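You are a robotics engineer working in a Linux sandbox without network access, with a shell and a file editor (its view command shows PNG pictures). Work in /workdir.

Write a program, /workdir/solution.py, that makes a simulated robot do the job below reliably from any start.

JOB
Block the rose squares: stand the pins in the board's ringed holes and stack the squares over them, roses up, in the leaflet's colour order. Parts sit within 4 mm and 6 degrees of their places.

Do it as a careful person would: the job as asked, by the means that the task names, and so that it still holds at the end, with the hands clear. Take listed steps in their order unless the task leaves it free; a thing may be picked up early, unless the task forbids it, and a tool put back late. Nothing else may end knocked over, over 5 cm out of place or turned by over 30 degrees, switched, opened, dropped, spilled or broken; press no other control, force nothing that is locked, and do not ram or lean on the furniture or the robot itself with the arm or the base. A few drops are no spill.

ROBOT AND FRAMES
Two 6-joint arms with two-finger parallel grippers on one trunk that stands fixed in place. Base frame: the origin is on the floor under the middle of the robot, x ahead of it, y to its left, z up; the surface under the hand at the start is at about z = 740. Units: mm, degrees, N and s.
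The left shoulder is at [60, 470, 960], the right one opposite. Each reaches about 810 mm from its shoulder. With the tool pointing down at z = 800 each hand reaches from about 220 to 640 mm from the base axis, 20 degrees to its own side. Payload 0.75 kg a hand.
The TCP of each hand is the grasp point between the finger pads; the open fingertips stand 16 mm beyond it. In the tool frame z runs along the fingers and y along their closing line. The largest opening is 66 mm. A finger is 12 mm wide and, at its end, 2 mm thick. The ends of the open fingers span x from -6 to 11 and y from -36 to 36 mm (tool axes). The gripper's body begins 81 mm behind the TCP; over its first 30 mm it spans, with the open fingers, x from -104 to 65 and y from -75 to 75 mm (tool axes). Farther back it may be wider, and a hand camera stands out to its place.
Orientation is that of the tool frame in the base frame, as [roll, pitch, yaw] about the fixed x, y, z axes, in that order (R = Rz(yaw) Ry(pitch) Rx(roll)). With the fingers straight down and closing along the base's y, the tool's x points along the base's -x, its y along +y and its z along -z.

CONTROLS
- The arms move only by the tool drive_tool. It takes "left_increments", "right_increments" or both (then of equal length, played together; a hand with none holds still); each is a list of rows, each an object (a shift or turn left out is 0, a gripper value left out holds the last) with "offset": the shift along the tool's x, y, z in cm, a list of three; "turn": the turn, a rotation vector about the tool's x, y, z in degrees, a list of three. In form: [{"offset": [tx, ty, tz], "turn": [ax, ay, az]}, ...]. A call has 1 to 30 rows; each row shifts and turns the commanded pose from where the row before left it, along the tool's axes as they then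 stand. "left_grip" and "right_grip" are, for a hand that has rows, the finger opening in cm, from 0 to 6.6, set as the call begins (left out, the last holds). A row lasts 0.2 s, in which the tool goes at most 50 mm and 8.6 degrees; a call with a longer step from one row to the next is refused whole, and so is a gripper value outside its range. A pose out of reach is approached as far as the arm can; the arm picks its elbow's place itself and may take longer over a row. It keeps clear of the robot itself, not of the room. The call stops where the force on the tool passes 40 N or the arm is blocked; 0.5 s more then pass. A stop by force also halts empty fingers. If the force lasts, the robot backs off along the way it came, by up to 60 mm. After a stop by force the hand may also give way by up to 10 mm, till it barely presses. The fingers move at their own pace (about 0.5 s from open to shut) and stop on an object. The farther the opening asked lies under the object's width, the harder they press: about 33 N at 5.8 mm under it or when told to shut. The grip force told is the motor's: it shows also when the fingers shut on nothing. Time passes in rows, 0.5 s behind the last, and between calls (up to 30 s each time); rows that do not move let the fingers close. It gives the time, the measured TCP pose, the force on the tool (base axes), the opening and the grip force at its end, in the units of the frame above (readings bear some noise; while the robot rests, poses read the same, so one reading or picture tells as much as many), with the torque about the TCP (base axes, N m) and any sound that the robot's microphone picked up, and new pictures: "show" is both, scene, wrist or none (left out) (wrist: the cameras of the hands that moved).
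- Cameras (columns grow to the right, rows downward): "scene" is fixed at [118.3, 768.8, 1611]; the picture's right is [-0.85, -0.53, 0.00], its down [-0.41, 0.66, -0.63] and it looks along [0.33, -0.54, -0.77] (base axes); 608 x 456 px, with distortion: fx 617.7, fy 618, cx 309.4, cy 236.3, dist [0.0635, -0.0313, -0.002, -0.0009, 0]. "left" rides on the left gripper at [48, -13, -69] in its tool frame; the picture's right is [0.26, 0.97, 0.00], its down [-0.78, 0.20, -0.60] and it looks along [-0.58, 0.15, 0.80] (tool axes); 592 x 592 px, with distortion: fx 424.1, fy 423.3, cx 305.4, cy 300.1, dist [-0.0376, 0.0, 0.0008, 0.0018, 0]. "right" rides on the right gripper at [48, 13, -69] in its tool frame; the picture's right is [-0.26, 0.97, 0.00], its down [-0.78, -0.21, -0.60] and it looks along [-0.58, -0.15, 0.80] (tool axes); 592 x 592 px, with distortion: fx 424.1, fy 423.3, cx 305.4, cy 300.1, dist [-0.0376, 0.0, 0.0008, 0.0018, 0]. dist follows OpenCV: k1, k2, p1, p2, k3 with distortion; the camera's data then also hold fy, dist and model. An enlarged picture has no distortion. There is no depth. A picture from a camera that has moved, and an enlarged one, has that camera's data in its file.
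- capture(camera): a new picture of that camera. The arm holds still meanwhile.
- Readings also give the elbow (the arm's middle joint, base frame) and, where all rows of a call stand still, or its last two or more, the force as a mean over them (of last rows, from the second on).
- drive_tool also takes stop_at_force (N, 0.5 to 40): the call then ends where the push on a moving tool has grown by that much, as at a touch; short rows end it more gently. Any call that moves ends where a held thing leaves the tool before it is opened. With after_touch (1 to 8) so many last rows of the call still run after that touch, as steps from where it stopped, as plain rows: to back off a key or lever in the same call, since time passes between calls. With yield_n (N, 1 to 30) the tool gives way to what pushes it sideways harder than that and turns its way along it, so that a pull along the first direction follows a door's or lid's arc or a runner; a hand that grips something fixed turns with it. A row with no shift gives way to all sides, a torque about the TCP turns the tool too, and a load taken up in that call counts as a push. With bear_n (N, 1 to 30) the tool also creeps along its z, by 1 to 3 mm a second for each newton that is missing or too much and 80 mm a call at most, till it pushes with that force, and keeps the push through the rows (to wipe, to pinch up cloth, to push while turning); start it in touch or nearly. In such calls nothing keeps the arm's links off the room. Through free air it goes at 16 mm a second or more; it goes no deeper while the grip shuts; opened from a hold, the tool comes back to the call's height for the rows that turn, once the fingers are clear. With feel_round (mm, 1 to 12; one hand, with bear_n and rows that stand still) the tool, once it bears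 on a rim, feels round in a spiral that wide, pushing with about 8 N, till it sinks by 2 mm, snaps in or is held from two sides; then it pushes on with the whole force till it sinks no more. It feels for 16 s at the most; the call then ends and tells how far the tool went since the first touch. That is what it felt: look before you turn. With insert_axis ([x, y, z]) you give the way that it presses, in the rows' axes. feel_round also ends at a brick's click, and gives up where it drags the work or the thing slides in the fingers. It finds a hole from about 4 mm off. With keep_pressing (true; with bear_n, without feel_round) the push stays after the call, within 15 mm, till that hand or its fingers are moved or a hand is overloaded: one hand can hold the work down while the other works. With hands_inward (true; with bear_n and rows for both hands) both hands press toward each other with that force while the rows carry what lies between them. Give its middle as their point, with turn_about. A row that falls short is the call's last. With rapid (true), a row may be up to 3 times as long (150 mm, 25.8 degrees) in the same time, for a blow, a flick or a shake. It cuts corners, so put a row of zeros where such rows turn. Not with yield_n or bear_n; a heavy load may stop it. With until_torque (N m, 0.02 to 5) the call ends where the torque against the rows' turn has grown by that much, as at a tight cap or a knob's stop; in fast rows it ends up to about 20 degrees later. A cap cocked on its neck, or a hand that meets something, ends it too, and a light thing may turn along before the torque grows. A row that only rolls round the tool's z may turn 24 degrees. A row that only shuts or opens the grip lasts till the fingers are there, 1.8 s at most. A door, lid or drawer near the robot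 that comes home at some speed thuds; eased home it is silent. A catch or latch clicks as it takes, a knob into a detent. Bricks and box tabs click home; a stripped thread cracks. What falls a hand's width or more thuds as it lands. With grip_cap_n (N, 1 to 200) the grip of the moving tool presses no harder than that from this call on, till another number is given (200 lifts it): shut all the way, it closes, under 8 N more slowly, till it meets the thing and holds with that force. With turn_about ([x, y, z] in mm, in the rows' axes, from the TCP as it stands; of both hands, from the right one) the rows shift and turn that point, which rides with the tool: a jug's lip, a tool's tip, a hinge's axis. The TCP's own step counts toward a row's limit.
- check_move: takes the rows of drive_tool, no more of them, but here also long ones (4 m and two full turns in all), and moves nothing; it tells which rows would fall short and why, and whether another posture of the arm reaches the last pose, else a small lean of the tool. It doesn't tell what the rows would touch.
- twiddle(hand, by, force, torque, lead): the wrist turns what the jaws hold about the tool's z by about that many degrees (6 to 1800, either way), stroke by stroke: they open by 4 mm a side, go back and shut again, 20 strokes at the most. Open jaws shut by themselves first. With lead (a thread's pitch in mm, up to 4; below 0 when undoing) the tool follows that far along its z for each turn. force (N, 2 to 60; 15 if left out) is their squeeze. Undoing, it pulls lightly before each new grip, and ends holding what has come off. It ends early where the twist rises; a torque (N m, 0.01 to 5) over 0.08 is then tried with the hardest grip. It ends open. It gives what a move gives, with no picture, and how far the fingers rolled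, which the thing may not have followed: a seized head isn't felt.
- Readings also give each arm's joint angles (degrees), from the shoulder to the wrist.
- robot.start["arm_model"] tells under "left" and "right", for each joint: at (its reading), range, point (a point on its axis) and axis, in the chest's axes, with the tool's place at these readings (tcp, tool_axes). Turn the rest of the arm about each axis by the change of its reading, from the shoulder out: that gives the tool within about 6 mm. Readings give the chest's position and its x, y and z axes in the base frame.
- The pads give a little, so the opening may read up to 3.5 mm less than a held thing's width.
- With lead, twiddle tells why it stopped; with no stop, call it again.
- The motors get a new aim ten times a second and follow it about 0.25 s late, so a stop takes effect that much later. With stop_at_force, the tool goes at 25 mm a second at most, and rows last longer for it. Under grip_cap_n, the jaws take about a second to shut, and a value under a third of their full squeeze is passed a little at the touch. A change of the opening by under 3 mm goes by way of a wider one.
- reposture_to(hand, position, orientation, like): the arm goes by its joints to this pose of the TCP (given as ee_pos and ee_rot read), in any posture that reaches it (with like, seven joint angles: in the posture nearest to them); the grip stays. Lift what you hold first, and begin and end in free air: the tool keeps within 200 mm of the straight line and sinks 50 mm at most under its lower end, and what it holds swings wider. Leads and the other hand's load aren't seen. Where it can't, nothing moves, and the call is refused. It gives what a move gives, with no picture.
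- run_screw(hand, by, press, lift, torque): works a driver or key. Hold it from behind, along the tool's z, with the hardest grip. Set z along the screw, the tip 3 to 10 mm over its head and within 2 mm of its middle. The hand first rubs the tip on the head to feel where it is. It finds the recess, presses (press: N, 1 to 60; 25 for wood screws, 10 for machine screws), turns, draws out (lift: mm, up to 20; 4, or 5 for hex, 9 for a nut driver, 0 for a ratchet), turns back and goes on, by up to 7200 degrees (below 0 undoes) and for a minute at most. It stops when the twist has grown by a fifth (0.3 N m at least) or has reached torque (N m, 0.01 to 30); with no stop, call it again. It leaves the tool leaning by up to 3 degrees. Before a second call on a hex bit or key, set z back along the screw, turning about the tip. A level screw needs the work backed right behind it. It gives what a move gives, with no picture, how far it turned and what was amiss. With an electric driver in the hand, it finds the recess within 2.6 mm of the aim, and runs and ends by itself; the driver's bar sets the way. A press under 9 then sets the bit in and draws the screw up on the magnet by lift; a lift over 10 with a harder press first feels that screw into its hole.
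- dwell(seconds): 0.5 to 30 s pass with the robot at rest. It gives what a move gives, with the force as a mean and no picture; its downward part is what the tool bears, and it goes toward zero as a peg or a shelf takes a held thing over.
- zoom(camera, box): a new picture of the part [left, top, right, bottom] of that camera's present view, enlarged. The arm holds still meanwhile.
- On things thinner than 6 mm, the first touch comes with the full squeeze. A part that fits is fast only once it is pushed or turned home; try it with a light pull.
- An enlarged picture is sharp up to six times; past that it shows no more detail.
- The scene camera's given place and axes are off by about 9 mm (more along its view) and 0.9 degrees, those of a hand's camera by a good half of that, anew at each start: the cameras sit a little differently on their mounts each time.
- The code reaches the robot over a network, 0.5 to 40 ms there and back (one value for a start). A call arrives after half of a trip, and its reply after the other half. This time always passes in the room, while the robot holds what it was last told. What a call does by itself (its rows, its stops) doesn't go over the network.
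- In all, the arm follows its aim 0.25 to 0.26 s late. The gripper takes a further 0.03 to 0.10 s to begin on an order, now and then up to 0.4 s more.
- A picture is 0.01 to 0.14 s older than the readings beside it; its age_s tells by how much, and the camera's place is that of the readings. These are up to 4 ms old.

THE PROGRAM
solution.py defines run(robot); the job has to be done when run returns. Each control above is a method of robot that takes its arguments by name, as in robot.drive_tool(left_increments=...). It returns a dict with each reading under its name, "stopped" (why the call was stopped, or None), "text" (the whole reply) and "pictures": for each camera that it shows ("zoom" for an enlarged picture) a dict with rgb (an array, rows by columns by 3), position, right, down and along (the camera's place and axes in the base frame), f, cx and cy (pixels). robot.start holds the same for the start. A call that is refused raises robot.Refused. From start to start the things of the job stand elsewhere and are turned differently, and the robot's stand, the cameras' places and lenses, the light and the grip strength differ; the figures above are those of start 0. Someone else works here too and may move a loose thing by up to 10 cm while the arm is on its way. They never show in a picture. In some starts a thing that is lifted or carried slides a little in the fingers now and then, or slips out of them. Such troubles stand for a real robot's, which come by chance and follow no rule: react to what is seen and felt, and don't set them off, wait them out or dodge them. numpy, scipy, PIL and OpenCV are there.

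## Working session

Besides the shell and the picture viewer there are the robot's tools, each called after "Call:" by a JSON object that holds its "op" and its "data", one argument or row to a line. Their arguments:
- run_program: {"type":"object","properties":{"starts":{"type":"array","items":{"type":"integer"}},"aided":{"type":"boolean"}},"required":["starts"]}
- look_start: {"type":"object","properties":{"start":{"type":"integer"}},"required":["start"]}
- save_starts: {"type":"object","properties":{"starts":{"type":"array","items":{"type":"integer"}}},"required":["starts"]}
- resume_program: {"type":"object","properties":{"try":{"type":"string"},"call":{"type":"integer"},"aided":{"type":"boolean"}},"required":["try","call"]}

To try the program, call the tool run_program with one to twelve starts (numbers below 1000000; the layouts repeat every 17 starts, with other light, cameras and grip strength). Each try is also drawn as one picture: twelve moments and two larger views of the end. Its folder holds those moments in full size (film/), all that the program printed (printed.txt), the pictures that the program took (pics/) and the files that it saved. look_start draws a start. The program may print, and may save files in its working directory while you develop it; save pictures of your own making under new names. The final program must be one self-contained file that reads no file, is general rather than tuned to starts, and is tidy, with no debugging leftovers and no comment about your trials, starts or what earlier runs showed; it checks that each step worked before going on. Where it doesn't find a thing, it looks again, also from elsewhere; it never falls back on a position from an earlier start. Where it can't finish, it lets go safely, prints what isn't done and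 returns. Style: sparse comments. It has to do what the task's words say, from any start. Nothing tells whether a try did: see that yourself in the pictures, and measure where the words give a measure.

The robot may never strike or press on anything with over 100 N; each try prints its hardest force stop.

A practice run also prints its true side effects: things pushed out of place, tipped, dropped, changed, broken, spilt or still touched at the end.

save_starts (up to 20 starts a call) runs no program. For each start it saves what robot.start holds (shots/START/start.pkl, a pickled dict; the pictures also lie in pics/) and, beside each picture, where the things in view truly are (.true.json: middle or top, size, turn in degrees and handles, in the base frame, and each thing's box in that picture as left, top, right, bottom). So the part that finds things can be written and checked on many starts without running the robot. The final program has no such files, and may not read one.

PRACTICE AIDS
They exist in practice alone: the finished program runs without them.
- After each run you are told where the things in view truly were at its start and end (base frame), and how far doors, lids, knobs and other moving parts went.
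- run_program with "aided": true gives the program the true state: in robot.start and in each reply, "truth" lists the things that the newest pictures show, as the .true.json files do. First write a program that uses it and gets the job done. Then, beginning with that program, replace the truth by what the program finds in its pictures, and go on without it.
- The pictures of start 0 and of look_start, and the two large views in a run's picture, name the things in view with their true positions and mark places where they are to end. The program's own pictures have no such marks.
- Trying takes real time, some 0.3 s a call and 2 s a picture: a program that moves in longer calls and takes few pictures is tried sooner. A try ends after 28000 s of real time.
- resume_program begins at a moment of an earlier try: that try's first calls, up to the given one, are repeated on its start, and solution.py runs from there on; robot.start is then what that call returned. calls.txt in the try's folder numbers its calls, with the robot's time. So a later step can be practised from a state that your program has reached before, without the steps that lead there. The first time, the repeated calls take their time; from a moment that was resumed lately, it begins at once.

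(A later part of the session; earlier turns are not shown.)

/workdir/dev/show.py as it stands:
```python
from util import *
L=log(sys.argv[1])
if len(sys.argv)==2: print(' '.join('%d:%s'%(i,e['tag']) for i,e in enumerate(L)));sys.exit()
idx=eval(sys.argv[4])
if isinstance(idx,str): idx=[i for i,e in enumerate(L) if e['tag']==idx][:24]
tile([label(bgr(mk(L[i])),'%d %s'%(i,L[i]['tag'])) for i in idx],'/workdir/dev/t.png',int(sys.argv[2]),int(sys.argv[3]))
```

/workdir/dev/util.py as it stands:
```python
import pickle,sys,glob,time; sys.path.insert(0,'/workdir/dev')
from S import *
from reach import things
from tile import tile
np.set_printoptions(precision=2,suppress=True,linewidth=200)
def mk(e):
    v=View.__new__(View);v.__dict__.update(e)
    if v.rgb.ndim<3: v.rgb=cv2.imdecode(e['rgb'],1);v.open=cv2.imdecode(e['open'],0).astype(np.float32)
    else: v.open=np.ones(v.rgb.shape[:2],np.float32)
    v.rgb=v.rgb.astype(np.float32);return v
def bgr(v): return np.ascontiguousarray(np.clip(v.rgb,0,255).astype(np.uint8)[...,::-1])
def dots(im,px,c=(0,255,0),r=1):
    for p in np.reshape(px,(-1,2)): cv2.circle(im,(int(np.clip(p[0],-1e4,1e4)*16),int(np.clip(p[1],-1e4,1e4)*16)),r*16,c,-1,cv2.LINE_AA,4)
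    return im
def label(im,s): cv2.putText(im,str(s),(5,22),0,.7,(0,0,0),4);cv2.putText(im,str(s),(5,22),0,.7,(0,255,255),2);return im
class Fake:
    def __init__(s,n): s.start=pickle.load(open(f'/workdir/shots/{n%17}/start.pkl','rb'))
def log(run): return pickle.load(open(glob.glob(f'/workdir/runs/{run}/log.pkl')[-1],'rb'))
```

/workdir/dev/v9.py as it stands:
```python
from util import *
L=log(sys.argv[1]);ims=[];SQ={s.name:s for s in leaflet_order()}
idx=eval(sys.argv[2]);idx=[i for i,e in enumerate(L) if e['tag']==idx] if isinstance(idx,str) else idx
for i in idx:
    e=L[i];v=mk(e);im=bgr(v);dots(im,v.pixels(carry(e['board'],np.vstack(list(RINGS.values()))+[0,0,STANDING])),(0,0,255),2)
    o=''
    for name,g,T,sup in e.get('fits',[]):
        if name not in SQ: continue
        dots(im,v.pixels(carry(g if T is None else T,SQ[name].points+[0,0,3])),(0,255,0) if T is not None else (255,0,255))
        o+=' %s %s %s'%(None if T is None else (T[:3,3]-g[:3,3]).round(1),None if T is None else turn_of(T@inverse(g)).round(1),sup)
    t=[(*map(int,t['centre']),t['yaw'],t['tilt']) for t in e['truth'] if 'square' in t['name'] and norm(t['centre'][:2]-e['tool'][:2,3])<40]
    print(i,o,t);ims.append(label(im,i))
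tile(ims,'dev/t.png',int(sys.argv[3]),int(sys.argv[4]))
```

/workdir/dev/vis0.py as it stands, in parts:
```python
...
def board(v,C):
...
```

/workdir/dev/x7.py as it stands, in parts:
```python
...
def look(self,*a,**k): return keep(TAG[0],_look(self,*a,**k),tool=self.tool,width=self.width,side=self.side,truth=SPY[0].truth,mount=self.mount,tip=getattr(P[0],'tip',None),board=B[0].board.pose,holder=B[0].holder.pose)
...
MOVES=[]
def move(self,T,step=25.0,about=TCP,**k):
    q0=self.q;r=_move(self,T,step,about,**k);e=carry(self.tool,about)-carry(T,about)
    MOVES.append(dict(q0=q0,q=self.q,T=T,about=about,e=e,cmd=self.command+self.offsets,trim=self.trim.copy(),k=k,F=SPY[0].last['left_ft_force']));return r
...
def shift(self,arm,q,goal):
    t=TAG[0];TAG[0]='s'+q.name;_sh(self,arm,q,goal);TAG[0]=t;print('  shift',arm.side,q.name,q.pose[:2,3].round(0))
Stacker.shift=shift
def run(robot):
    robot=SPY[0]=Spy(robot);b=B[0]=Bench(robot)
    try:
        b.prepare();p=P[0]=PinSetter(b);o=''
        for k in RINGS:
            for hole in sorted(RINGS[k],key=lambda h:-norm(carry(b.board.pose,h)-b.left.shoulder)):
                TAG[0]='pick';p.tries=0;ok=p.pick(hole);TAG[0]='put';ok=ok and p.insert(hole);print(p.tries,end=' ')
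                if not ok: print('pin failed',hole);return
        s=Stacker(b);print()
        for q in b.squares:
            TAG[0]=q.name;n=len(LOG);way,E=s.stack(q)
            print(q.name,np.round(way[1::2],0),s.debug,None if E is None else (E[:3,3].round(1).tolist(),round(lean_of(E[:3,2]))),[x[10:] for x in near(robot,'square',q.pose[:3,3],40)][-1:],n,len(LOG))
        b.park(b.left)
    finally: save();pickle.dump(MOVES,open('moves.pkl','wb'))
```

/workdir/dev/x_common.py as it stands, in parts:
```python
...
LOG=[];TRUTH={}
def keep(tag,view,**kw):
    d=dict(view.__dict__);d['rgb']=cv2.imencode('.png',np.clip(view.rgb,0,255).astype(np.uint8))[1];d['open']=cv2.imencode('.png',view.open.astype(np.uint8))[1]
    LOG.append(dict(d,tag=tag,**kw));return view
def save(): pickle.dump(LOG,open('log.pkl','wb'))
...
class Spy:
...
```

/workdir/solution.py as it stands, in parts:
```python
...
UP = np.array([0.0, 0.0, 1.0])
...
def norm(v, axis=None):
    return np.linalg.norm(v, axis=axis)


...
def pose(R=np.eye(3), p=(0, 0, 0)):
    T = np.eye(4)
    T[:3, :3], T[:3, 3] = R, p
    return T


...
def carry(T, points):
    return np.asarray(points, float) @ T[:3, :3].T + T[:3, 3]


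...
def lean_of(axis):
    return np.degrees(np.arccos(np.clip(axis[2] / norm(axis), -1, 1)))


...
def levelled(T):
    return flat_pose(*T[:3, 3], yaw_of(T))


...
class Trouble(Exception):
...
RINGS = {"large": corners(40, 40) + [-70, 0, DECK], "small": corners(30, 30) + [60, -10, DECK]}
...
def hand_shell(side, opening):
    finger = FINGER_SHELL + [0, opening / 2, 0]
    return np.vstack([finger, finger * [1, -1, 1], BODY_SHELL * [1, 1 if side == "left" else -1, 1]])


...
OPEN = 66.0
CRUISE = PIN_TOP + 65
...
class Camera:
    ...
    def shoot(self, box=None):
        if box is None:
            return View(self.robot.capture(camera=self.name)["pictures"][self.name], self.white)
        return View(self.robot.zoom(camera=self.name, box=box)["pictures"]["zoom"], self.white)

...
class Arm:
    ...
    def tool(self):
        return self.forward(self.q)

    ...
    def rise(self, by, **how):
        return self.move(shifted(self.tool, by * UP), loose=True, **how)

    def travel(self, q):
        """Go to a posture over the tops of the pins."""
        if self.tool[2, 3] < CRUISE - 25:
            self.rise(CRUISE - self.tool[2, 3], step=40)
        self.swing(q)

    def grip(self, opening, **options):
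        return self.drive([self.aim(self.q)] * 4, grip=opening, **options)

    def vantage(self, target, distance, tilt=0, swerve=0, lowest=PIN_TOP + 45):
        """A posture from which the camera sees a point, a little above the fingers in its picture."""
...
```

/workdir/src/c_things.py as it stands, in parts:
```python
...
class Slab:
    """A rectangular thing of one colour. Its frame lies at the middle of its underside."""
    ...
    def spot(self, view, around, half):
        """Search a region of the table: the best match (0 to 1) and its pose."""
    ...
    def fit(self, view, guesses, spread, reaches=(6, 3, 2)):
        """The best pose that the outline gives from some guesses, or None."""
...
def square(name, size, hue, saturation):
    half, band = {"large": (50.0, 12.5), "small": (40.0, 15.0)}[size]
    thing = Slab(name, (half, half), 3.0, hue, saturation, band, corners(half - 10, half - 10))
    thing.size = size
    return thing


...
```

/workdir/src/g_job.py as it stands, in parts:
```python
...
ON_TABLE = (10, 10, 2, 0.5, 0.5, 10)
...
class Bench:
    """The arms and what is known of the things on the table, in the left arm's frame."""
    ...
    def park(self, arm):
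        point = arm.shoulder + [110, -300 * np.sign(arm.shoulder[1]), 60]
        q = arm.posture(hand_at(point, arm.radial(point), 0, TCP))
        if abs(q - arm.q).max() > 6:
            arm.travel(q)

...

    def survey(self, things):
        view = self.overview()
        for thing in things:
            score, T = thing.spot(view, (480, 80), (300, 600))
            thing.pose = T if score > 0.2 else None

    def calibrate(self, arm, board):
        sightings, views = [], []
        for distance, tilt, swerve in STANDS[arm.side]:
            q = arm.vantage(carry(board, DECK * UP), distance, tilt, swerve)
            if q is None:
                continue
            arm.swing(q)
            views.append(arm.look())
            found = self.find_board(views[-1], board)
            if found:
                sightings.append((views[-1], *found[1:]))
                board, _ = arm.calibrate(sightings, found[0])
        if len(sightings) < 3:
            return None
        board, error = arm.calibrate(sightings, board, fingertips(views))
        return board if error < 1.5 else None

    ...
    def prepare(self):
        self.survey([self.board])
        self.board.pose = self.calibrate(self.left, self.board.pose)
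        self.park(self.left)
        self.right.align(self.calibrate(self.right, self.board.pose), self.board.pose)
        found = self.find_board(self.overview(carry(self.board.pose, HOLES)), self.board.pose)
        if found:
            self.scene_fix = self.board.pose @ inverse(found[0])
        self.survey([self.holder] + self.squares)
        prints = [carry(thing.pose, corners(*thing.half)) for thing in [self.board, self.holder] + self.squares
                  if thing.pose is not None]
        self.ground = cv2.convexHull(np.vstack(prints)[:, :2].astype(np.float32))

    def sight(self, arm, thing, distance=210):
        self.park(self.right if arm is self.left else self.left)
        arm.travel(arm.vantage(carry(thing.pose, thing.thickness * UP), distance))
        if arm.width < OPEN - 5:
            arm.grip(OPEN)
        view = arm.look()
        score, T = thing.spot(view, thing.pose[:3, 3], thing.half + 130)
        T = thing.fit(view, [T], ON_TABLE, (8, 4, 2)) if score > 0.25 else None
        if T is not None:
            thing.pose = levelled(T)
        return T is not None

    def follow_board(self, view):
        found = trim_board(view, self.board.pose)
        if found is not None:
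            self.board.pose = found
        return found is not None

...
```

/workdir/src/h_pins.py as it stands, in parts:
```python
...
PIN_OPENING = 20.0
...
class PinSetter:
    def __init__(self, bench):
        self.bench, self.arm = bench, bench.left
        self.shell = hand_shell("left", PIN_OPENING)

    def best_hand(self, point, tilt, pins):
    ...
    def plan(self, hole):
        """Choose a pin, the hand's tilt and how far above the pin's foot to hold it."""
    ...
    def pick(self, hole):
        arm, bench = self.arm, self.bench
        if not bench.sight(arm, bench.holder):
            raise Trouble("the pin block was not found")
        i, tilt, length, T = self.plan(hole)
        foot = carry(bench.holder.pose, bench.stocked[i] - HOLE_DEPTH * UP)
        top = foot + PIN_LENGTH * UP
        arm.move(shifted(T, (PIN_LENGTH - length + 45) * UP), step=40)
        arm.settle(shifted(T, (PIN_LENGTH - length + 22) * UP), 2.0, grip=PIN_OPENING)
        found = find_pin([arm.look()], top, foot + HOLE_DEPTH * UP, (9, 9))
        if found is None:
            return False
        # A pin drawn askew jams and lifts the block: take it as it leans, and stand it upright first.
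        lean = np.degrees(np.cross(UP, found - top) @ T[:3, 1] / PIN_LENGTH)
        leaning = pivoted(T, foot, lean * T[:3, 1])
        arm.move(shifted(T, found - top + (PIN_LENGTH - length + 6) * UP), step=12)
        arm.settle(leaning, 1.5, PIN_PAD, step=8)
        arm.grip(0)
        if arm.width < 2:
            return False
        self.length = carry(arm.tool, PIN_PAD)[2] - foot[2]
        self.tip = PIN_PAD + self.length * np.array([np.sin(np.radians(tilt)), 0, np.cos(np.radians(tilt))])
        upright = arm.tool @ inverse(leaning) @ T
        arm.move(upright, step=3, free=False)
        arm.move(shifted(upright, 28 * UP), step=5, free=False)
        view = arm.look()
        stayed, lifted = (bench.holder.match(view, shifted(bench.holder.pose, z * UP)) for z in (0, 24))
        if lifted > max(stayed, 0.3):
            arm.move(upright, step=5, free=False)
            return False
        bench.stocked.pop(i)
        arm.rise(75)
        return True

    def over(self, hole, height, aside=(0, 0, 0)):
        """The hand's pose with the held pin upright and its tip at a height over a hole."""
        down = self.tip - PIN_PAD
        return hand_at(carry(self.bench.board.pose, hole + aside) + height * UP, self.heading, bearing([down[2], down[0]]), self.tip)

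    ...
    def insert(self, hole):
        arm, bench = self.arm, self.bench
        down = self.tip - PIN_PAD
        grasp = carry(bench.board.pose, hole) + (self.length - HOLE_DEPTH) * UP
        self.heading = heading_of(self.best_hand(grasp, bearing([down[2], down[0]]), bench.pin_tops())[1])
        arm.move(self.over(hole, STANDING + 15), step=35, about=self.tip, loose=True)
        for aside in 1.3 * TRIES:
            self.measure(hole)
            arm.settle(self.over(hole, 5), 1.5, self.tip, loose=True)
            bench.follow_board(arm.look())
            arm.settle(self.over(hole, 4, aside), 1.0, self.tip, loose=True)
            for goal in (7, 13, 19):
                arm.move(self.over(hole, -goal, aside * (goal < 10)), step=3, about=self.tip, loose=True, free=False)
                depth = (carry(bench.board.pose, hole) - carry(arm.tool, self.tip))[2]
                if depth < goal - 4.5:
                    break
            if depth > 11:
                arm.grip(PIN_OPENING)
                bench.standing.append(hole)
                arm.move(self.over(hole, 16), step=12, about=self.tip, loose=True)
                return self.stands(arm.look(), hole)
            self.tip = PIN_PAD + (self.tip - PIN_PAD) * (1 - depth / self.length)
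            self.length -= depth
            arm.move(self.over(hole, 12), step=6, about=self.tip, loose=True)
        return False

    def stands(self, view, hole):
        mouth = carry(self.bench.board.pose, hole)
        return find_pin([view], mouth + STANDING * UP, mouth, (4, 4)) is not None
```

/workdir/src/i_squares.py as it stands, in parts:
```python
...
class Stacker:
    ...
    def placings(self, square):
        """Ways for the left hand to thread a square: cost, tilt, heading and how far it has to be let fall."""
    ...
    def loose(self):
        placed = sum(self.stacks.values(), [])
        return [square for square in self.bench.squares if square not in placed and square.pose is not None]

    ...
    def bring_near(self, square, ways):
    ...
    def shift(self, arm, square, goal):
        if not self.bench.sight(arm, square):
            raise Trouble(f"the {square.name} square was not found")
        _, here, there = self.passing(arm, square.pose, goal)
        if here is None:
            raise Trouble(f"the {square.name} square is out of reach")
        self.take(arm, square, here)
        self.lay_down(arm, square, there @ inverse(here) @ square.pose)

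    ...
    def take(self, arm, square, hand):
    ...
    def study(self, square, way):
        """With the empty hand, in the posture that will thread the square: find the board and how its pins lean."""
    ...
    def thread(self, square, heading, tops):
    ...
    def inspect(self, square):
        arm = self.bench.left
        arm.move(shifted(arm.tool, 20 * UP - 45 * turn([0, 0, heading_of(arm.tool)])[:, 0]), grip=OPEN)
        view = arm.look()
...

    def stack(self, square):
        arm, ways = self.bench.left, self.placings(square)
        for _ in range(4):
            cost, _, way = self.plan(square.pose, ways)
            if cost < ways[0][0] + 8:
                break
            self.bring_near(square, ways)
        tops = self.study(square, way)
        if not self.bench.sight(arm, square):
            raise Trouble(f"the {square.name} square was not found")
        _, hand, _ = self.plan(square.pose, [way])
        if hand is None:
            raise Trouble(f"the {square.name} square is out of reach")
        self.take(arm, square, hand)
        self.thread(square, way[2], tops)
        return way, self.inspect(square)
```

Call:
{"op": "run_program", "data": {
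  "starts": [0,4],
  "aided": true
}}

```text
start 0: the program crashed; ended at 593 s after 482 calls; force stops 0; side effects: none; picture: runs/016_start0/film.png
truly, at the start (base frame, mm): blocking board middle [524.0, 151.0, 752.0], turned 179.0 degrees; blocking pin middle [304.0, 206.0, 789.0], turned -97.0 degrees; blocking pin middle [339.0, 201.0, 789.0], turned -97.0 degrees; blocking pin middle [299.0, 166.0, 789.0], turned -97.0 degrees; blocking pin middle [334.0, 161.0, 789.0], turned -97.0 degrees; large rose square middle [357.0, 409.0, 747.0], turned 87.0 degrees; large rose square middle [515.0, -69.0, 747.0], turned 151.0 degrees; large rose square middle [552.0, 332.0, 747.0], turned -145.0 degrees; large rose square middle [333.0, -56.0, 747.0], turned -85.0 degrees; blocking pin middle [293.0, 126.0, 789.0], turned -97.0 degrees; blocking pin middle [329.0, 122.0, 789.0], turned -97.0 degrees; blocking pin middle [288.0, 87.0, 789.0], turned -97.0 degrees; blocking pin middle [324.0, 82.0, 789.0], turned -97.0 degrees; small rose square middle [352.0, -235.0, 747.0], turned 138.0 degrees; small rose square middle [638.0, 495.0, 747.0], turned 133.0 degrees; small rose square middle [609.0, -226.0, 747.0], turned 118.0 degrees
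truly, at the end (base frame, mm): blocking board middle [524.0, 151.0, 752.0], turned 179.0 degrees; blocking pin middle [632.0, 110.0, 790.0], turned -79.0 degrees; blocking pin middle [552.0, 112.0, 790.0], turned -84.0 degrees; blocking pin middle [634.0, 189.0, 789.0], turned -73.0 degrees; blocking pin middle [554.0, 191.0, 789.0], turned -77.0 degrees; large rose square middle [592.0, 151.0, 772.0], turned 89.0 degrees; large rose square middle [515.0, -69.0, 747.0], turned 151.0 degrees; large rose square middle [552.0, 332.0, 747.0], turned -145.0 degrees; large rose square middle [333.0, -56.0, 747.0], turned -85.0 degrees; blocking pin middle [492.0, 133.0, 790.0], turned -79.0 degrees; blocking pin middle [493.0, 193.0, 789.0], turned -76.0 degrees; blocking pin middle [433.0, 133.0, 789.0], turned -83.0 degrees; blocking pin middle [434.0, 194.0, 790.0], turned -79.0 degrees; small rose square middle [464.0, 162.0, 772.0], turned 179.0 degrees; small rose square middle [638.0, 495.0, 747.0], turned 133.0 degrees; small rose square middle [609.0, -226.0, 747.0], turned 118.0 degrees
1 1 1 3 1 1 1 1 
teal [25.  1.] [ 0  0  2 -1  0  0  2 -2] ([-0.1, -0.3, -2.3], 0) ['[592, 151, 772] yaw 89.0 tilt 0 z [765.0, 780.0]'] 74 83
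  shift right blue [429.  10.]
blue [15. 37.] [ 2  1  4 -3  2 -2 -1  1] ([-1.5, 1.7, -4.0], 1) ['[464, 162, 772] yaw 179.0 tilt 0 z [765.0, 780.0]'] 83 96
Traceback (most recent call last):
  File "solution.py", line 1356, in run
    TAG[0]=q.name;n=len(LOG);way,E=s.stack(q)
                                   ~~~~~~~^^^
  File "solution.py", line 1282, in stack
    raise Trouble(f"the {square.name} square is out of reach")
<run_path>.Trouble: the yellow square is out of reach

start 4: the program ran to its end; ended at 948 s after 744 calls; force stops 0; side effects: none; picture: runs/016_start4/film.png
truly, at the start (base frame, mm): blocking board middle [582.0, 178.0, 752.0], turned -84.0 degrees; blocking pin middle [356.0, 182.0, 789.0], turned -83.0 degrees; blocking pin middle [392.0, 187.0, 789.0], turned -83.0 degrees; blocking pin middle [362.0, 142.0, 789.0], turned -83.0 degrees; blocking pin middle [397.0, 147.0, 789.0], turned -83.0 degrees; large rose square middle [494.0, 411.0, 747.0], turned -86.0 degrees; large rose square middle [605.0, -42.0, 747.0], turned -80.0 degrees; large rose square middle [634.0, 394.0, 747.0], turned -107.0 degrees; large rose square middle [405.0, -37.0, 747.0], turned -98.0 degrees; blocking pin middle [367.0, 103.0, 789.0], turned -83.0 degrees; blocking pin middle [402.0, 107.0, 789.0], turned -83.0 degrees; blocking pin middle [372.0, 63.0, 789.0], turned -83.0 degrees; blocking pin middle [407.0, 68.0, 789.0], turned -83.0 degrees; small rose square middle [457.0, -197.0, 747.0], turned -129.0 degrees; small rose square middle [366.0, 452.0, 747.0], turned 177.0 degrees; small rose square middle [678.0, -234.0, 747.0], turned 73.0 degrees
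truly, at the end (base frame, mm): blocking board middle [582.0, 178.0, 752.0], turned -84.0 degrees; blocking pin middle [617.0, 211.0, 790.0], turned -69.0 degrees; blocking pin middle [610.0, 291.0, 789.0], turned -65.0 degrees; blocking pin middle [539.0, 203.0, 789.0], turned -72.0 degrees; blocking pin middle [530.0, 283.0, 789.0], turned -66.0 degrees; large rose square middle [573.0, 247.0, 772.0], turned -84.0 degrees; large rose square middle [572.0, 249.0, 787.0], turned -84.0 degrees; large rose square middle [574.0, 247.0, 802.0], turned -84.0 degrees; large rose square middle [573.0, 248.0, 817.0], turned -84.0 degrees; blocking pin middle [611.0, 90.0, 790.0], turned -74.0 degrees; blocking pin middle [605.0, 150.0, 789.0], turned -87.0 degrees; blocking pin middle [551.0, 84.0, 790.0], turned -79.0 degrees; blocking pin middle [545.0, 143.0, 789.0], turned -74.0 degrees; small rose square middle [578.0, 117.0, 772.0], turned -84.0 degrees; small rose square middle [577.0, 117.0, 787.0], turned -174.0 degrees; small rose square middle [577.0, 117.0, 802.0], turned 96.0 degrees
1 1 1 1 1 1 2 1 
teal [15.  3.] [ 1  0  1  0 -1 -2  3 -2] ([0.1, 0.8, -2.5], 1) ['[573, 247, 772] yaw -84.0 tilt 0 z [765.0, 780.0]'] 71 80
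  shift left pink [410. 270.]
  shift right blue [389. -60.]
blue [25. 38.] [ 0  0  0  0 -1 -2 -1  0] ([0.6, 1.9, -2.7], 1) ['[578, 117, 772] yaw -84.0 tilt 0 z [765.0, 780.0]'] 80 97
  shift right yellow [400. -60.]
yellow [25  0] [ 0  2  1  0  1  0  3 -2] ([-1.9, -0.8, -1.0], 1) ['[572, 249, 787] yaw -84.0 tilt 0 z [780.0, 795.0]'] 97 110
orange [25. 22.] [ 1  0  1 -2 -1 -1  0 -2] ([-0.6, 0.2, -0.7], 1) ['[577, 117, 787] yaw -174.0 tilt 0 z [780.0, 795.0]'] 110 119
purple [15  0] [-1 -1  1 -1  0  0  2 -2] ([0.4, 0.8, -1.4], 1) ['[574, 247, 802] yaw -84.0 tilt 0 z [795.0, 810.0]'] 119 128
  shift right green [392. -52.]
green [25.  6.] [ 1  1  1  1  0 -1  1 -1] ([1.0, 0.7, -2.5], 0) ['[577, 117, 802] yaw 96.0 tilt 0 z [795.0, 810.0]'] 128 141
pink [20  0] [ 0  1  1 -1  1  1  2 -2] ([-1.4, -0.8, -0.3], 1) ['[573, 248, 817] yaw -84.0 tilt 0 z [810.0, 825.0]'] 141 150
```

View /workdir/runs/016_start4/film.png

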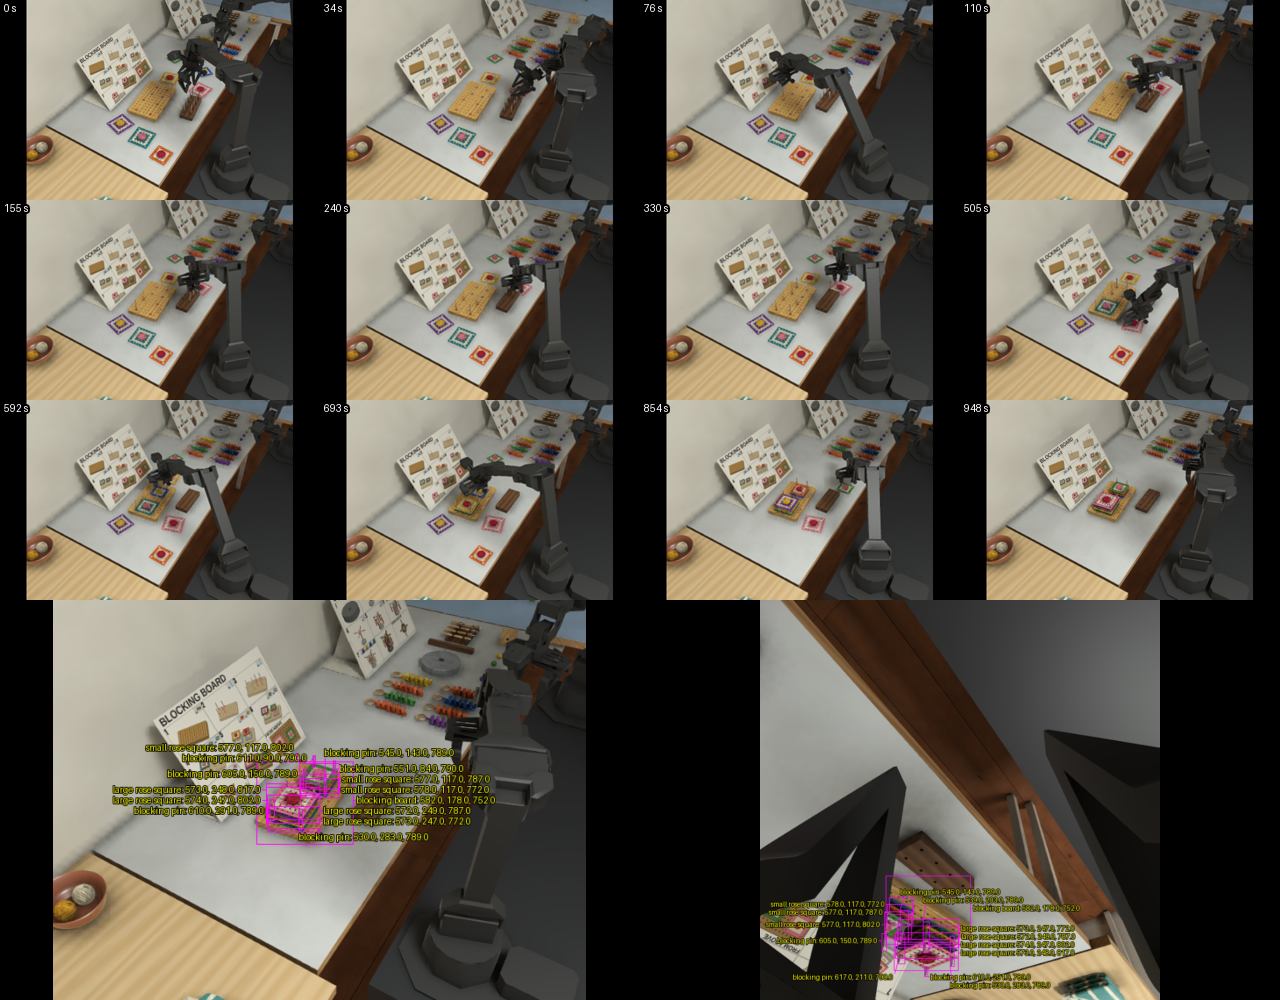

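```bash
cd /workdir; python3 dev/show.py 016_start0 | tr ' ' '\n' | tail -8 | tr '\n' ' '; python3 dev/show.py 016_start0 4 450 "list(range(46,54))"
```

```text
91:blue 92:blue 93:blue 94:blue 95:blue 96:yellow 97:yellow 98:yellow 
```

```bash
cd /workdir && python3 - <<'E'
s=open('src/g_job.py').read()
old=s[s.index('    def survey('):s.index('    def calibrate(')]
new='''    def survey(self, things):
        view = self.overview()
        for thing in things:
            score, T = thing.spot(view, (480, 80), (300, 600))
            if score > 0.2 and (thing.pose is None or norm((T - thing.pose)[:2, 3]) > 15):
                thing.pose = T

'''
s=s.replace(old,new)
old=s[s.index('    def sight('):s.index('    def follow_board(')]
new='''    def sight(self, arm, thing, distance=210, swerve=0):
        q = arm.vantage(carry(thing.pose, thing.thickness * UP), distance, swerve=swerve)
        if q is None:
            return False
        self.park(self.right if arm is self.left else self.left)
        arm.travel(q)
        if arm.width < OPEN - 5:
            arm.grip(OPEN)
        view = arm.look()
        score, T = thing.spot(view, thing.pose[:3, 3], thing.half + 130)
        T = thing.fit(view, [T], ON_TABLE, (8, 4, 2)) if score > 0.25 else None
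        if T is not None:
            thing.pose = levelled(T)
        return T is not None

    def find(self, arm, thing):
        """Look closely where a thing was; failing that, over the whole table and from other sides."""
        for distance, swerve in ((210, 0), (210, 0), (300, 35), (300, -35)):
            if thing.pose is not None and self.sight(arm, thing, distance, swerve):
                return
            self.survey([thing])
        raise Trouble(f"the {thing.name} was not found")

'''
s=s.replace(old,new);open('src/g_job.py','w').write(s)

s=open('src/c_things.py').read()
s=s.replace('thing = Slab(name, (half, half)','thing = Slab(name + " square", (half, half)');open('src/c_things.py','w').write(s)

s=open('src/h_pins.py').read()
s=s.replace('''        if not bench.sight(arm, bench.holder):
            raise Trouble("the pin block was not found")
''','''        bench.find(arm, bench.holder)
''')
s=s.replace('''        if found is None:
            return False
        # A pin''','''        if found is None:
            raise Trouble("a pin was not seen in its block")
        # A pin''')
s=s.replace('''        if arm.width < 2:
            return False
''','''        if arm.width < 2:
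            raise Trouble("the fingers missed a pin")
''')
s=s.replace('''            arm.move(upright, step=5, free=False)
            return False
        bench.stocked.pop(i)
        arm.rise(75)
        return True
''','''            arm.move(upright, step=5, free=False)
            raise Trouble("a pin jammed in its block")
        bench.stocked.pop(i)
        self.holding = True
        arm.rise(75)
''')
s=s.replace('''                arm.grip(PIN_OPENING)
                bench.standing.append(hole)
                arm.move(self.over(hole, 16), step=12, about=self.tip, loose=True)
                return self.stands(arm.look(), hole)
''','''                arm.grip(PIN_OPENING)
                self.holding = False
                arm.move(self.over(hole, 16), step=12, about=self.tip, loose=True)
                if not self.stands(arm.look(), hole):
                    raise Trouble("a pin does not stand in its hole")
                bench.standing.append(hole)
                return
''')
s=s.replace('''            arm.move(self.over(hole, 12), step=6, about=self.tip, loose=True)
        return False
''','''            arm.move(self.over(hole, 12), step=6, about=self.tip, loose=True)
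        raise Trouble("a pin did not go into its hole")
''')
s=s.replace('''        self.shell = hand_shell("left", PIN_OPENING)
''','''        self.shell, self.holding = hand_shell("left", PIN_OPENING), False
''')
s+='''    def stand(self, hole):
        if not self.holding:
            self.pick(hole)
        self.insert(hole)

    def recover(self):
        if not self.holding:
            self.arm.grip(PIN_OPENING)
        self.arm.rise(max(CRUISE - self.arm.tool[2, 3], 5))


'''
s=s.replace("is not None\n\n\n    def stand","is not None\n\n    def stand")
open('src/h_pins.py','w').write(s)

s=open('src/i_squares.py').read()
s=s.replace("{square.name} square","{square.name}")
s=s.replace('''        if not self.bench.sight(arm, square):
            raise Trouble(f"the {square.name} was not found")
        _, here''','''        self.bench.find(arm, square)
        _, here''')
old=s[s.index('    def stack('):]
new='''    def stack(self, square):
        bench, arm, ways = self.bench, self.bench.left, self.placings(square)
        for _ in range(6):
            bench.survey([bench.holder] + self.loose())
            cost, _, way = self.plan(square.pose, ways)
            if cost > ways[0][0] + 8:
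                self.bring_near(square, ways)
                continue
            tops = self.study(square, way)
            bench.find(arm, square)
            _, hand, _ = self.plan(square.pose, [way])
            if hand is not None:
                self.take(arm, square, hand)
                self.thread(square, way[2], tops)
                return way, self.inspect(square)
        raise Trouble(f"the {square.name} is out of reach")


'''
s=s.replace(old,new);open('src/i_squares.py','w').write(s)

s=open('dev/x7.py').read()
s=s[:s.index('def run(robot)')]+'''
_ov=Bench.overview
def overview(self,*a,**k): return keep('scene',_ov(self,*a,**k),truth=SPY[0].truth,board=self.board.pose)
Bench.overview=overview
def aftermath(b):
    TAG[0]='after';a=b.left;a.look();keep('scene',b.scene.shoot(),truth=SPY[0].truth);b.overview()
def run(robot):
    robot=SPY[0]=Spy(robot);b=B[0]=Bench(robot)
    try:
        b.prepare();p=P[0]=PinSetter(b);o=''
        for k in RINGS:
            for hole in sorted(RINGS[k],key=lambda h:-norm(carry(b.board.pose,h)-b.left.shoulder)):
                p.tries=0
                for n in range(3):
                    try: TAG[0]='pin';p.stand(hole);break
                    except Trouble as t:
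                        print('T',t,len(LOG),'w',b.left.width,robot.last['time_s']);p.recover()
                        if n==2 or p.holding and b.left.width<2 or 'not stand' in str(t): aftermath(b);return
                print(p.tries,end=' ')
        s=Stacker(b);print()
        for q in b.squares:
            TAG[0]=q.name.split()[0];n=len(LOG)
            try: way,E=s.stack(q)
            except Trouble as t: print('T',t,len(LOG),b.left.width,b.right.width,robot.last['time_s']);aftermath(b);return
            print(TAG[0],np.round(way[1::2],0),None if E is None else (*E[:3,3].round().astype(int).tolist(),round(lean_of(E[:3,2]))),end='; ')
        b.park(b.left)
    finally: save();pickle.dump(MOVES,open('moves.pkl','wb'))
'''
s=s.replace("TAG[0]='s'+q.name;","TAG[0]='s'+q.name.split()[0];").replace("print('  shift',arm.side,q.name,q.pose[:2,3].round(0))","print('>'+arm.side[0],q.name.split()[0],end=' ')")
open('dev/x7.py','w').write(s)
E
sed -i 's/SQ={s.name:s for s in leaflet_order()}/SQ={s.name:s for s in leaflet_order()}/' dev/v9.py; tail -22 src/h_pins.py; python3 dev/build.py dev/x_common.py dev/x7.py; python3 -c "import ast;ast.parse(open('solution.py').read())"; du -sh runs; df -h . | tail -1
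```

```text
                bench.standing.append(hole)
                return
            self.tip = PIN_PAD + (self.tip - PIN_PAD) * (1 - depth / self.length)
            self.length -= depth
            arm.move(self.over(hole, 12), step=6, about=self.tip, loose=True)
        raise Trouble("a pin did not go into its hole")

    def stands(self, view, hole):
        mouth = carry(self.bench.board.pose, hole)
        return find_pin([view], mouth + STANDING * UP, mouth, (4, 4)) is not None

    def stand(self, hole):
        if not self.holding:
            self.pick(hole)
        self.insert(hole)

    def recover(self):
        if not self.holding:
            self.arm.grip(PIN_OPENING)
        self.arm.rise(max(CRUISE - self.arm.tool[2, 3], 5))


1.2G	runs
/dev/vda        252G  2.6G   79G   4% /
```

Call:
{"op": "run_program", "data": {
  "starts": [1,3,5,7,8,10],
  "aided": true
}}

```text
start 1: the program crashed; ended at 713 s after 582 calls; force stops 0; side effects: none; picture: runs/017_start1/film.png
truly, at the start (base frame, mm): blocking board middle [571.0, 190.0, 752.0], turned -85.0 degrees; blocking pin middle [367.0, 350.0, 789.0], turned -100.0 degrees; blocking pin middle [402.0, 344.0, 789.0], turned -100.0 degrees; blocking pin middle [359.0, 311.0, 789.0], turned -100.0 degrees; blocking pin middle [395.0, 304.0, 789.0], turned -100.0 degrees; large rose square middle [394.0, 464.0, 747.0], turned 98.0 degrees; large rose square middle [529.0, -19.0, 747.0], turned -171.0 degrees; large rose square middle [629.0, 443.0, 747.0], turned -76.0 degrees; large rose square middle [392.0, -2.0, 747.0], turned 71.0 degrees; blocking pin middle [352.0, 271.0, 789.0], turned -100.0 degrees; blocking pin middle [387.0, 265.0, 789.0], turned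 -100.0 degrees; blocking pin middle [345.0, 232.0, 789.0], turned -100.0 degrees; blocking pin middle [380.0, 226.0, 789.0], turned -100.0 degrees; small rose square middle [438.0, -166.0, 747.0], turned 121.0 degrees; small rose square middle [552.0, 599.0, 747.0], turned 36.0 degrees; small rose square middle [665.0, -163.0, 747.0], turned 90.0 degrees
truly, at the end (base frame, mm): blocking board middle [571.0, 190.0, 752.0], turned -85.0 degrees; blocking pin middle [607.0, 224.0, 790.0], turned -100.0 degrees; blocking pin middle [522.0, 297.0, 789.0], turned -99.0 degrees; blocking pin middle [600.0, 304.0, 790.0], turned -98.0 degrees; blocking pin middle [597.0, 103.0, 790.0], turned -107.0 degrees; large rose square middle [564.0, 260.0, 772.0], turned 94.0 degrees; large rose square middle [563.0, 260.0, 787.0], turned -175.0 degrees; large rose square middle [629.0, 443.0, 747.0], turned -76.0 degrees; large rose square middle [392.0, -2.0, 747.0], turned 71.0 degrees; blocking pin middle [528.0, 217.0, 789.0], turned -98.0 degrees; blocking pin middle [538.0, 97.0, 790.0], turned -99.0 degrees; blocking pin middle [592.0, 162.0, 790.0], turned -70.0 degrees; blocking pin middle [532.0, 157.0, 790.0], turned -100.0 degrees; small rose square middle [564.0, 131.0, 772.0], turned -175.0 degrees; small rose square middle [552.0, 599.0, 747.0], turned 36.0 degrees; small rose square middle [665.0, -163.0, 747.0], turned 90.0 degrees
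1 3 1 1 1 1 1 1 
teal [15  0] (0, 1, -2, 1); >r blue blue [25. 38.] (0, 0, -3, 1); yellow [40  0] (0, -1, -2, 1); Traceback (most recent call last):
  File "solution.py", line 1391, in run
    try: way,E=s.stack(q)
               ~~~~~~~^^^
  File "solution.py", line 1302, in stack
    bench.find(arm, square)
    ~~~~~~~~~~^^^^^^^^^^^^^
  File "solution.py", line 900, in find
    raise Trouble(f"the {thing.name} was not found")
<run_path>.Trouble: the orange square was not found

During handling of the above exception, another exception occurred:

Traceback (most recent call last):
  File "solution.py", line 1392, in run
    except Trouble as t: print('T',t,len(LOG),b.left.width,b.right.width,robot.last['time_s']);aftermath(b);return
                                                                         ~~~~~~~~~~^^^^^^^^^^
KeyError: 'time_s'

start 3: the program ran to its end; ended at 947 s after 738 calls; force stops 0; side effects: none; picture: runs/017_start3/film.png
truly, at the start (base frame, mm): blocking board middle [535.0, 111.0, 752.0], turned -74.0 degrees; blocking pin middle [310.0, 141.0, 789.0], turned -78.0 degrees; blocking pin middle [346.0, 149.0, 789.0], turned -78.0 degrees; blocking pin middle [319.0, 102.0, 789.0], turned -78.0 degrees; blocking pin middle [354.0, 109.0, 789.0], turned -78.0 degrees; large rose square middle [356.0, 358.0, 747.0], turned -75.0 degrees; large rose square middle [610.0, -121.0, 747.0], turned -173.0 degrees; large rose square middle [559.0, 349.0, 747.0], turned 18.0 degrees; large rose square middle [388.0, -119.0, 747.0], turned 97.0 degrees; blocking pin middle [327.0, 63.0, 789.0], turned -78.0 degrees; blocking pin middle [362.0, 70.0, 789.0], turned -78.0 degrees; blocking pin middle [335.0, 24.0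, 789.0], turned -78.0 degrees; blocking pin middle [370.0, 31.0, 789.0], turned -78.0 degrees; small rose square middle [360.0, -262.0, 747.0], turned -164.0 degrees; small rose square middle [446.0, 506.0, 747.0], turned 27.0 degrees; small rose square middle [519.0, -282.0, 747.0], turned 72.0 degrees
truly, at the end (base frame, mm): blocking board middle [535.0, 111.0, 752.0], turned -74.0 degrees; blocking pin middle [565.0, 151.0, 789.0], turned -54.0 degrees; blocking pin middle [488.0, 128.0, 790.0], turned -67.0 degrees; blocking pin middle [543.0, 227.0, 789.0], turned -45.0 degrees; blocking pin middle [466.0, 205.0, 789.0], turned -57.0 degrees; large rose square middle [513.0, 179.0, 772.0], turned -74.0 degrees; large rose square middle [515.0, 179.0, 787.0], turned -164.0 degrees; large rose square middle [514.0, 178.0, 802.0], turned 16.0 degrees; large rose square middle [515.0, 177.0, 817.0], turned 106.0 degrees; blocking pin middle [578.0, 31.0, 790.0], turned -59.0 degrees; blocking pin middle [521.0, 13.0, 789.0], turned -60.0 degrees; blocking pin middle [561.0, 88.0, 789.0], turned -57.0 degrees; blocking pin middle [503.0, 71.0, 790.0], turned -59.0 degrees; small rose square middle [541.0, 52.0, 772.0], turned -164.0 degrees; small rose square middle [540.0, 50.0, 787.0], turned -74.0 degrees; small rose square middle [541.0, 50.0, 802.0], turned 106.0 degrees
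1 1 1 1 1 2 1 1 
teal [15  0] (-1, -1, -3, 1); >l pink >r blue blue [25. 37.] (0, 0, -2, 1); >r yellow yellow [25  0] (0, 1, -2, 0); orange [25. 21.] (1, 0, -2, 0); purple [20  0] (0, -1, -1, 1); >r green green [25.  6.] (1, 1, -2, 0); pink [20  0] (0, 0, 0, 1);

start 5: the program ran to its end; ended at 909 s after 734 calls; force stops 0; side effects: none; picture: runs/017_start5/film.png
truly, at the start (base frame, mm): blocking board middle [587.0, 150.0, 752.0], turned -96.0 degrees; blocking pin middle [385.0, 215.0, 789.0], turned -75.0 degrees; blocking pin middle [419.0, 224.0, 789.0], turned -75.0 degrees; blocking pin middle [395.0, 176.0, 789.0], turned -75.0 degrees; blocking pin middle [429.0, 185.0, 789.0], turned -75.0 degrees; large rose square middle [362.0, 370.0, 747.0], turned -176.0 degrees; large rose square middle [594.0, -82.0, 747.0], turned -94.0 degrees; large rose square middle [615.0, 364.0, 747.0], turned -81.0 degrees; large rose square middle [403.0, 9.0, 747.0], turned 89.0 degrees; blocking pin middle [405.0, 137.0, 789.0], turned -75.0 degrees; blocking pin middle [439.0, 146.0, 789.0], turned -75.0 degrees; blocking pin middle [415.0, 99.0, 789.0], turned -75.0 degrees; blocking pin middle [450.0, 108.0, 789.0], turned -75.0 degrees; small rose square middle [383.0, -112.0, 747.0], turned -4.0 degrees; small rose square middle [494.0, 486.0, 747.0], turned -167.0 degrees; small rose square middle [474.0, -238.0, 747.0], turned -130.0 degrees
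truly, at the end (base frame, mm): blocking board middle [586.0, 150.0, 752.0], turned -96.0 degrees; blocking pin middle [629.0, 176.0, 790.0], turned -70.0 degrees; blocking pin middle [638.0, 255.0, 789.0], turned -62.0 degrees; blocking pin middle [550.0, 184.0, 789.0], turned -66.0 degrees; blocking pin middle [558.0, 264.0, 789.0], turned -65.0 degrees; large rose square middle [593.0, 220.0, 772.0], turned 174.0 degrees; large rose square middle [593.0, 221.0, 787.0], turned -6.0 degrees; large rose square middle [593.0, 220.0, 802.0], turned -97.0 degrees; large rose square middle [592.0, 220.0, 817.0], turned 84.0 degrees; blocking pin middle [597.0, 58.0, 789.0], turned -66.0 degrees; blocking pin middle [603.0, 118.0, 789.0], turned -75.0 degrees; blocking pin middle [537.0, 65.0, 789.0], turned -68.0 degrees; blocking pin middle [544.0, 125.0, 789.0], turned -68.0 degrees; small rose square middle [569.0, 92.0, 772.0], turned -6.0 degrees; small rose square middle [569.0, 94.0, 787.0], turned 174.0 degrees; small rose square middle [567.0, 91.0, 802.0], turned -96.0 degrees
1 1 1 1 1 2 1 1 
teal [15  0] (0, 0, -2, 1); blue [30. 34.] (1, 0, -2, 1); >l pink >r yellow yellow [15  0] (-1, -1, 0, 1); orange [25. 32.] (-2, -1, -1, 0); purple [25  0] (0, -1, -1, 0); >r green green [25.  8.] (1, -1, -2, 1); pink [25  0] (0, -2, -1, 0);

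start 7: the program ran to its end; ended at 846 s after 683 calls; force stops 0; side effects: none; picture: runs/017_start7/film.png
truly, at the start (base frame, mm): blocking board middle [498.0, 196.0, 752.0], turned 81.0 degrees; blocking pin middle [322.0, 230.0, 789.0], turned -96.0 degrees; blocking pin middle [358.0, 227.0, 789.0], turned -96.0 degrees; blocking pin middle [318.0, 190.0, 789.0], turned -96.0 degrees; blocking pin middle [354.0, 187.0, 789.0], turned -96.0 degrees; large rose square middle [318.0, 447.0, 747.0], turned -70.0 degrees; large rose square middle [490.0, -31.0, 747.0], turned 13.0 degrees; large rose square middle [554.0, 424.0, 747.0], turned 88.0 degrees; large rose square middle [360.0, -92.0, 747.0], turned 88.0 degrees; blocking pin middle [314.0, 151.0, 789.0], turned -96.0 degrees; blocking pin middle [350.0, 147.0, 789.0], turned -96.0 degrees; blocking pin middle [310.0, 111.0, 789.0], turned -96.0 degrees; blocking pin middle [346.0, 107.0, 789.0], turned -96.0 degrees; small rose square middle [382.0, -232.0, 747.0], turned -173.0 degrees; small rose square middle [441.0, 510.0, 747.0], turned -95.0 degrees; small rose square middle [598.0, -206.0, 747.0], turned -71.0 degrees
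truly, at the end (base frame, mm): blocking board middle [498.0, 196.0, 752.0], turned 81.0 degrees; blocking pin middle [520.0, 82.0, 790.0], turned -86.0 degrees; blocking pin middle [441.0, 94.0, 790.0], turned -96.0 degrees; blocking pin middle [532.0, 161.0, 790.0], turned -82.0 degrees; blocking pin middle [541.0, 219.0, 790.0], turned -77.0 degrees; large rose square middle [485.0, 128.0, 772.0], turned -99.0 degrees; large rose square middle [485.0, 128.0, 787.0], turned -9.0 degrees; large rose square middle [487.0, 128.0, 802.0], turned 81.0 degrees; large rose square middle [486.0, 127.0, 817.0], turned 81.0 degrees; blocking pin middle [453.0, 173.0, 790.0], turned -82.0 degrees; blocking pin middle [551.0, 278.0, 790.0], turned -70.0 degrees; blocking pin middle [483.0, 228.0, 790.0], turned -72.0 degrees; blocking pin middle [492.0, 287.0, 789.0], turned -67.0 degrees; small rose square middle [515.0, 255.0, 772.0], turned -99.0 degrees; small rose square middle [515.0, 253.0, 787.0], turned -99.0 degrees; small rose square middle [515.0, 253.0, 802.0], turned 81.0 degrees
1 1 1 1 1 1 1 1 
teal [25.  1.] (0, 1, -2, 0); >r blue blue [15. 22.] (1, 1, -3, 1); yellow [30  0] (0, 2, -1, 1); orange [15.  7.] (-1, 1, -1, 1); purple [20  0] (1, 0, -1, 1); >r green green [15  0] (0, 1, -1, 1); pink [25  0] (1, 1, 0, 0);

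start 8: the program crashed; ended at 693 s after 551 calls; force stops 0; side effects: none; picture: runs/017_start8/film.png
truly, at the start (base frame, mm): blocking board middle [556.0, 157.0, 752.0], turned -89.0 degrees; blocking pin middle [384.0, 267.0, 789.0], turned -108.0 degrees; blocking pin middle [418.0, 255.0, 789.0], turned -108.0 degrees; blocking pin middle [372.0, 229.0, 789.0], turned -108.0 degrees; blocking pin middle [406.0, 217.0, 789.0], turned -108.0 degrees; large rose square middle [369.0, 378.0, 747.0], turned -67.0 degrees; large rose square middle [563.0, -113.0, 747.0], turned -71.0 degrees; large rose square middle [522.0, 443.0, 747.0], turned -168.0 degrees; large rose square middle [379.0, -99.0, 747.0], turned -128.0 degrees; blocking pin middle [359.0, 191.0, 789.0], turned -108.0 degrees; blocking pin middle [393.0, 179.0, 789.0], turned -108.0 degrees; blocking pin middle [347.0, 153.0, 789.0], turned -108.0 degrees; blocking pin middle [381.0, 141.0, 789.0], turned -108.0 degrees; small rose square middle [363.0, -240.0, 747.0], turned 86.0 degrees; small rose square middle [354.0, 512.0, 747.0], turned 159.0 degrees; small rose square middle [468.0, -236.0, 747.0], turned -85.0 degrees
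truly, at the end (base frame, mm): blocking board middle [556.0, 157.0, 752.0], turned -89.0 degrees; blocking pin middle [595.0, 188.0, 789.0], turned -104.0 degrees; blocking pin middle [513.0, 266.0, 789.0], turned -100.0 degrees; blocking pin middle [593.0, 268.0, 789.0], turned -94.0 degrees; blocking pin middle [576.0, 128.0, 790.0], turned -104.0 degrees; large rose square middle [552.0, 227.0, 772.0], turned -88.0 degrees; large rose square middle [553.0, 228.0, 787.0], turned 2.0 degrees; large rose square middle [522.0, 443.0, 747.0], turned -168.0 degrees; large rose square middle [388.0, -104.0, 747.0], turned -125.0 degrees; blocking pin middle [515.0, 186.0, 789.0], turned -103.0 degrees; blocking pin middle [518.0, 66.0, 789.0], turned -112.0 degrees; blocking pin middle [578.0, 67.0, 789.0], turned -97.0 degrees; blocking pin middle [517.0, 126.0, 789.0], turned -106.0 degrees; small rose square middle [546.0, 98.0, 772.0], turned 92.0 degrees; small rose square middle [355.0, 511.0, 747.0], turned 159.0 degrees; small rose square middle [468.0, -236.0, 747.0], turned -85.0 degrees
1 1 1 1 1 1 1 1 
teal [25  0] (0, 0, -3, 1); >r blue blue [25. 38.] (-1, 0, -3, 1); >r yellow yellow [25  0] (-1, 0, -2, 1); Traceback (most recent call last):
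  File "solution.py", line 1391, in run
    try: way,E=s.stack(q)
               ~~~~~~~^^^
  File "solution.py", line 1305, in stack
    self.take(arm, square, hand)
    ~~~~~~~~~^^^^^^^^^^^^^^^^^^^
  File "solution.py", line 1192, in take
    self.check_hold(arm, square)
    ~~~~~~~~~~~~~~~^^^^^^^^^^^^^
  File "solution.py", line 1202, in check_hold
    raise Trouble(f"the {square.name} is not in the hand")
<run_path>.Trouble: the orange square is not in the hand

During handling of the above exception, another exception occurred:

Traceback (most recent call last):
  File "solution.py", line 1392, in run
    except Trouble as t: print('T',t,len(LOG),b.left.width,b.right.width,robot.last['time_s']);aftermath(b);return
                                                                         ~~~~~~~~~~^^^^^^^^^^
KeyError: 'time_s'

start 10: the program crashed; ended at 102 s after 86 calls; force stops 0; side effects: none; picture: runs/017_start10/film.png
truly, at the start (base frame, mm): blocking board middle [536.0, 219.0, 752.0], turned -81.0 degrees; blocking pin middle [292.0, 249.0, 789.0], turned -91.0 degrees; blocking pin middle [328.0, 249.0, 789.0], turned -91.0 degrees; blocking pin middle [291.0, 209.0, 789.0], turned -91.0 degrees; blocking pin middle [327.0, 209.0, 789.0], turned -91.0 degrees; large rose square middle [354.0, 367.0, 747.0], turned -64.0 degrees; large rose square middle [574.0, -30.0, 747.0], turned -72.0 degrees; large rose square middle [685.0, 478.0, 747.0], turned -179.0 degrees; large rose square middle [385.0, -16.0, 747.0], turned 27.0 degrees; blocking pin middle [290.0, 169.0, 789.0], turned -91.0 degrees; blocking pin middle [326.0, 169.0, 789.0], turned -91.0 degrees; blocking pin middle [289.0, 129.0, 789.0], turned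 -91.0 degrees; blocking pin middle [325.0, 129.0, 789.0], turned -91.0 degrees; small rose square middle [372.0, -185.0, 747.0], turned -53.0 degrees; small rose square middle [425.0, 491.0, 747.0], turned -88.0 degrees; small rose square middle [626.0, -180.0, 747.0], turned -23.0 degrees
truly, at the end (base frame, mm): blocking board middle [536.0, 219.0, 752.0], turned -81.0 degrees; blocking pin middle [571.0, 254.0, 789.0], turned -69.0 degrees; blocking pin middle [328.0, 249.0, 788.0], turned -91.0 degrees; blocking pin middle [290.0, 208.0, 789.0], turned -91.0 degrees; blocking pin middle [326.0, 207.0, 789.0], turned -91.0 degrees; large rose square middle [354.0, 367.0, 747.0], turned -64.0 degrees; large rose square middle [574.0, -30.0, 747.0], turned -72.0 degrees; large rose square middle [685.0, 478.0, 747.0], turned -179.0 degrees; large rose square middle [385.0, -16.0, 747.0], turned 27.0 degrees; blocking pin middle [290.0, 168.0, 789.0], turned -91.0 degrees; blocking pin middle [325.0, 168.0, 789.0], turned -91.0 degrees; blocking pin middle [290.0, 129.0, 788.0], turned -91.0 degrees; blocking pin middle [325.0, 127.0, 789.0], turned -91.0 degrees; small rose square middle [372.0, -185.0, 747.0], turned -53.0 degrees; small rose square middle [425.0, 491.0, 747.0], turned -88.0 degrees; small rose square middle [626.0, -180.0, 747.0], turned -23.0 degrees
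1 Traceback (most recent call last):
  File "solution.py", line 1383, in run
    try: TAG[0]='pin';p.stand(hole);break
                      ~~~~~~~^^^^^^
  File "solution.py", line 1036, in stand
    self.pick(hole)
    ~~~~~~~~~^^^^^^
  File "solution.py", line 960, in pick
    raise Trouble("a pin was not seen in its block")
<run_path>.Trouble: a pin was not seen in its block

During handling of the above exception, another exception occurred:

Traceback (most recent call last):
  File "solution.py", line 1385, in run
    print('T',t,len(LOG),'w',b.left.width,robot.last['time_s']);p.recover()
                                          ~~~~~~~~~~^^^^^^^^^^
KeyError: 'time_s'
```

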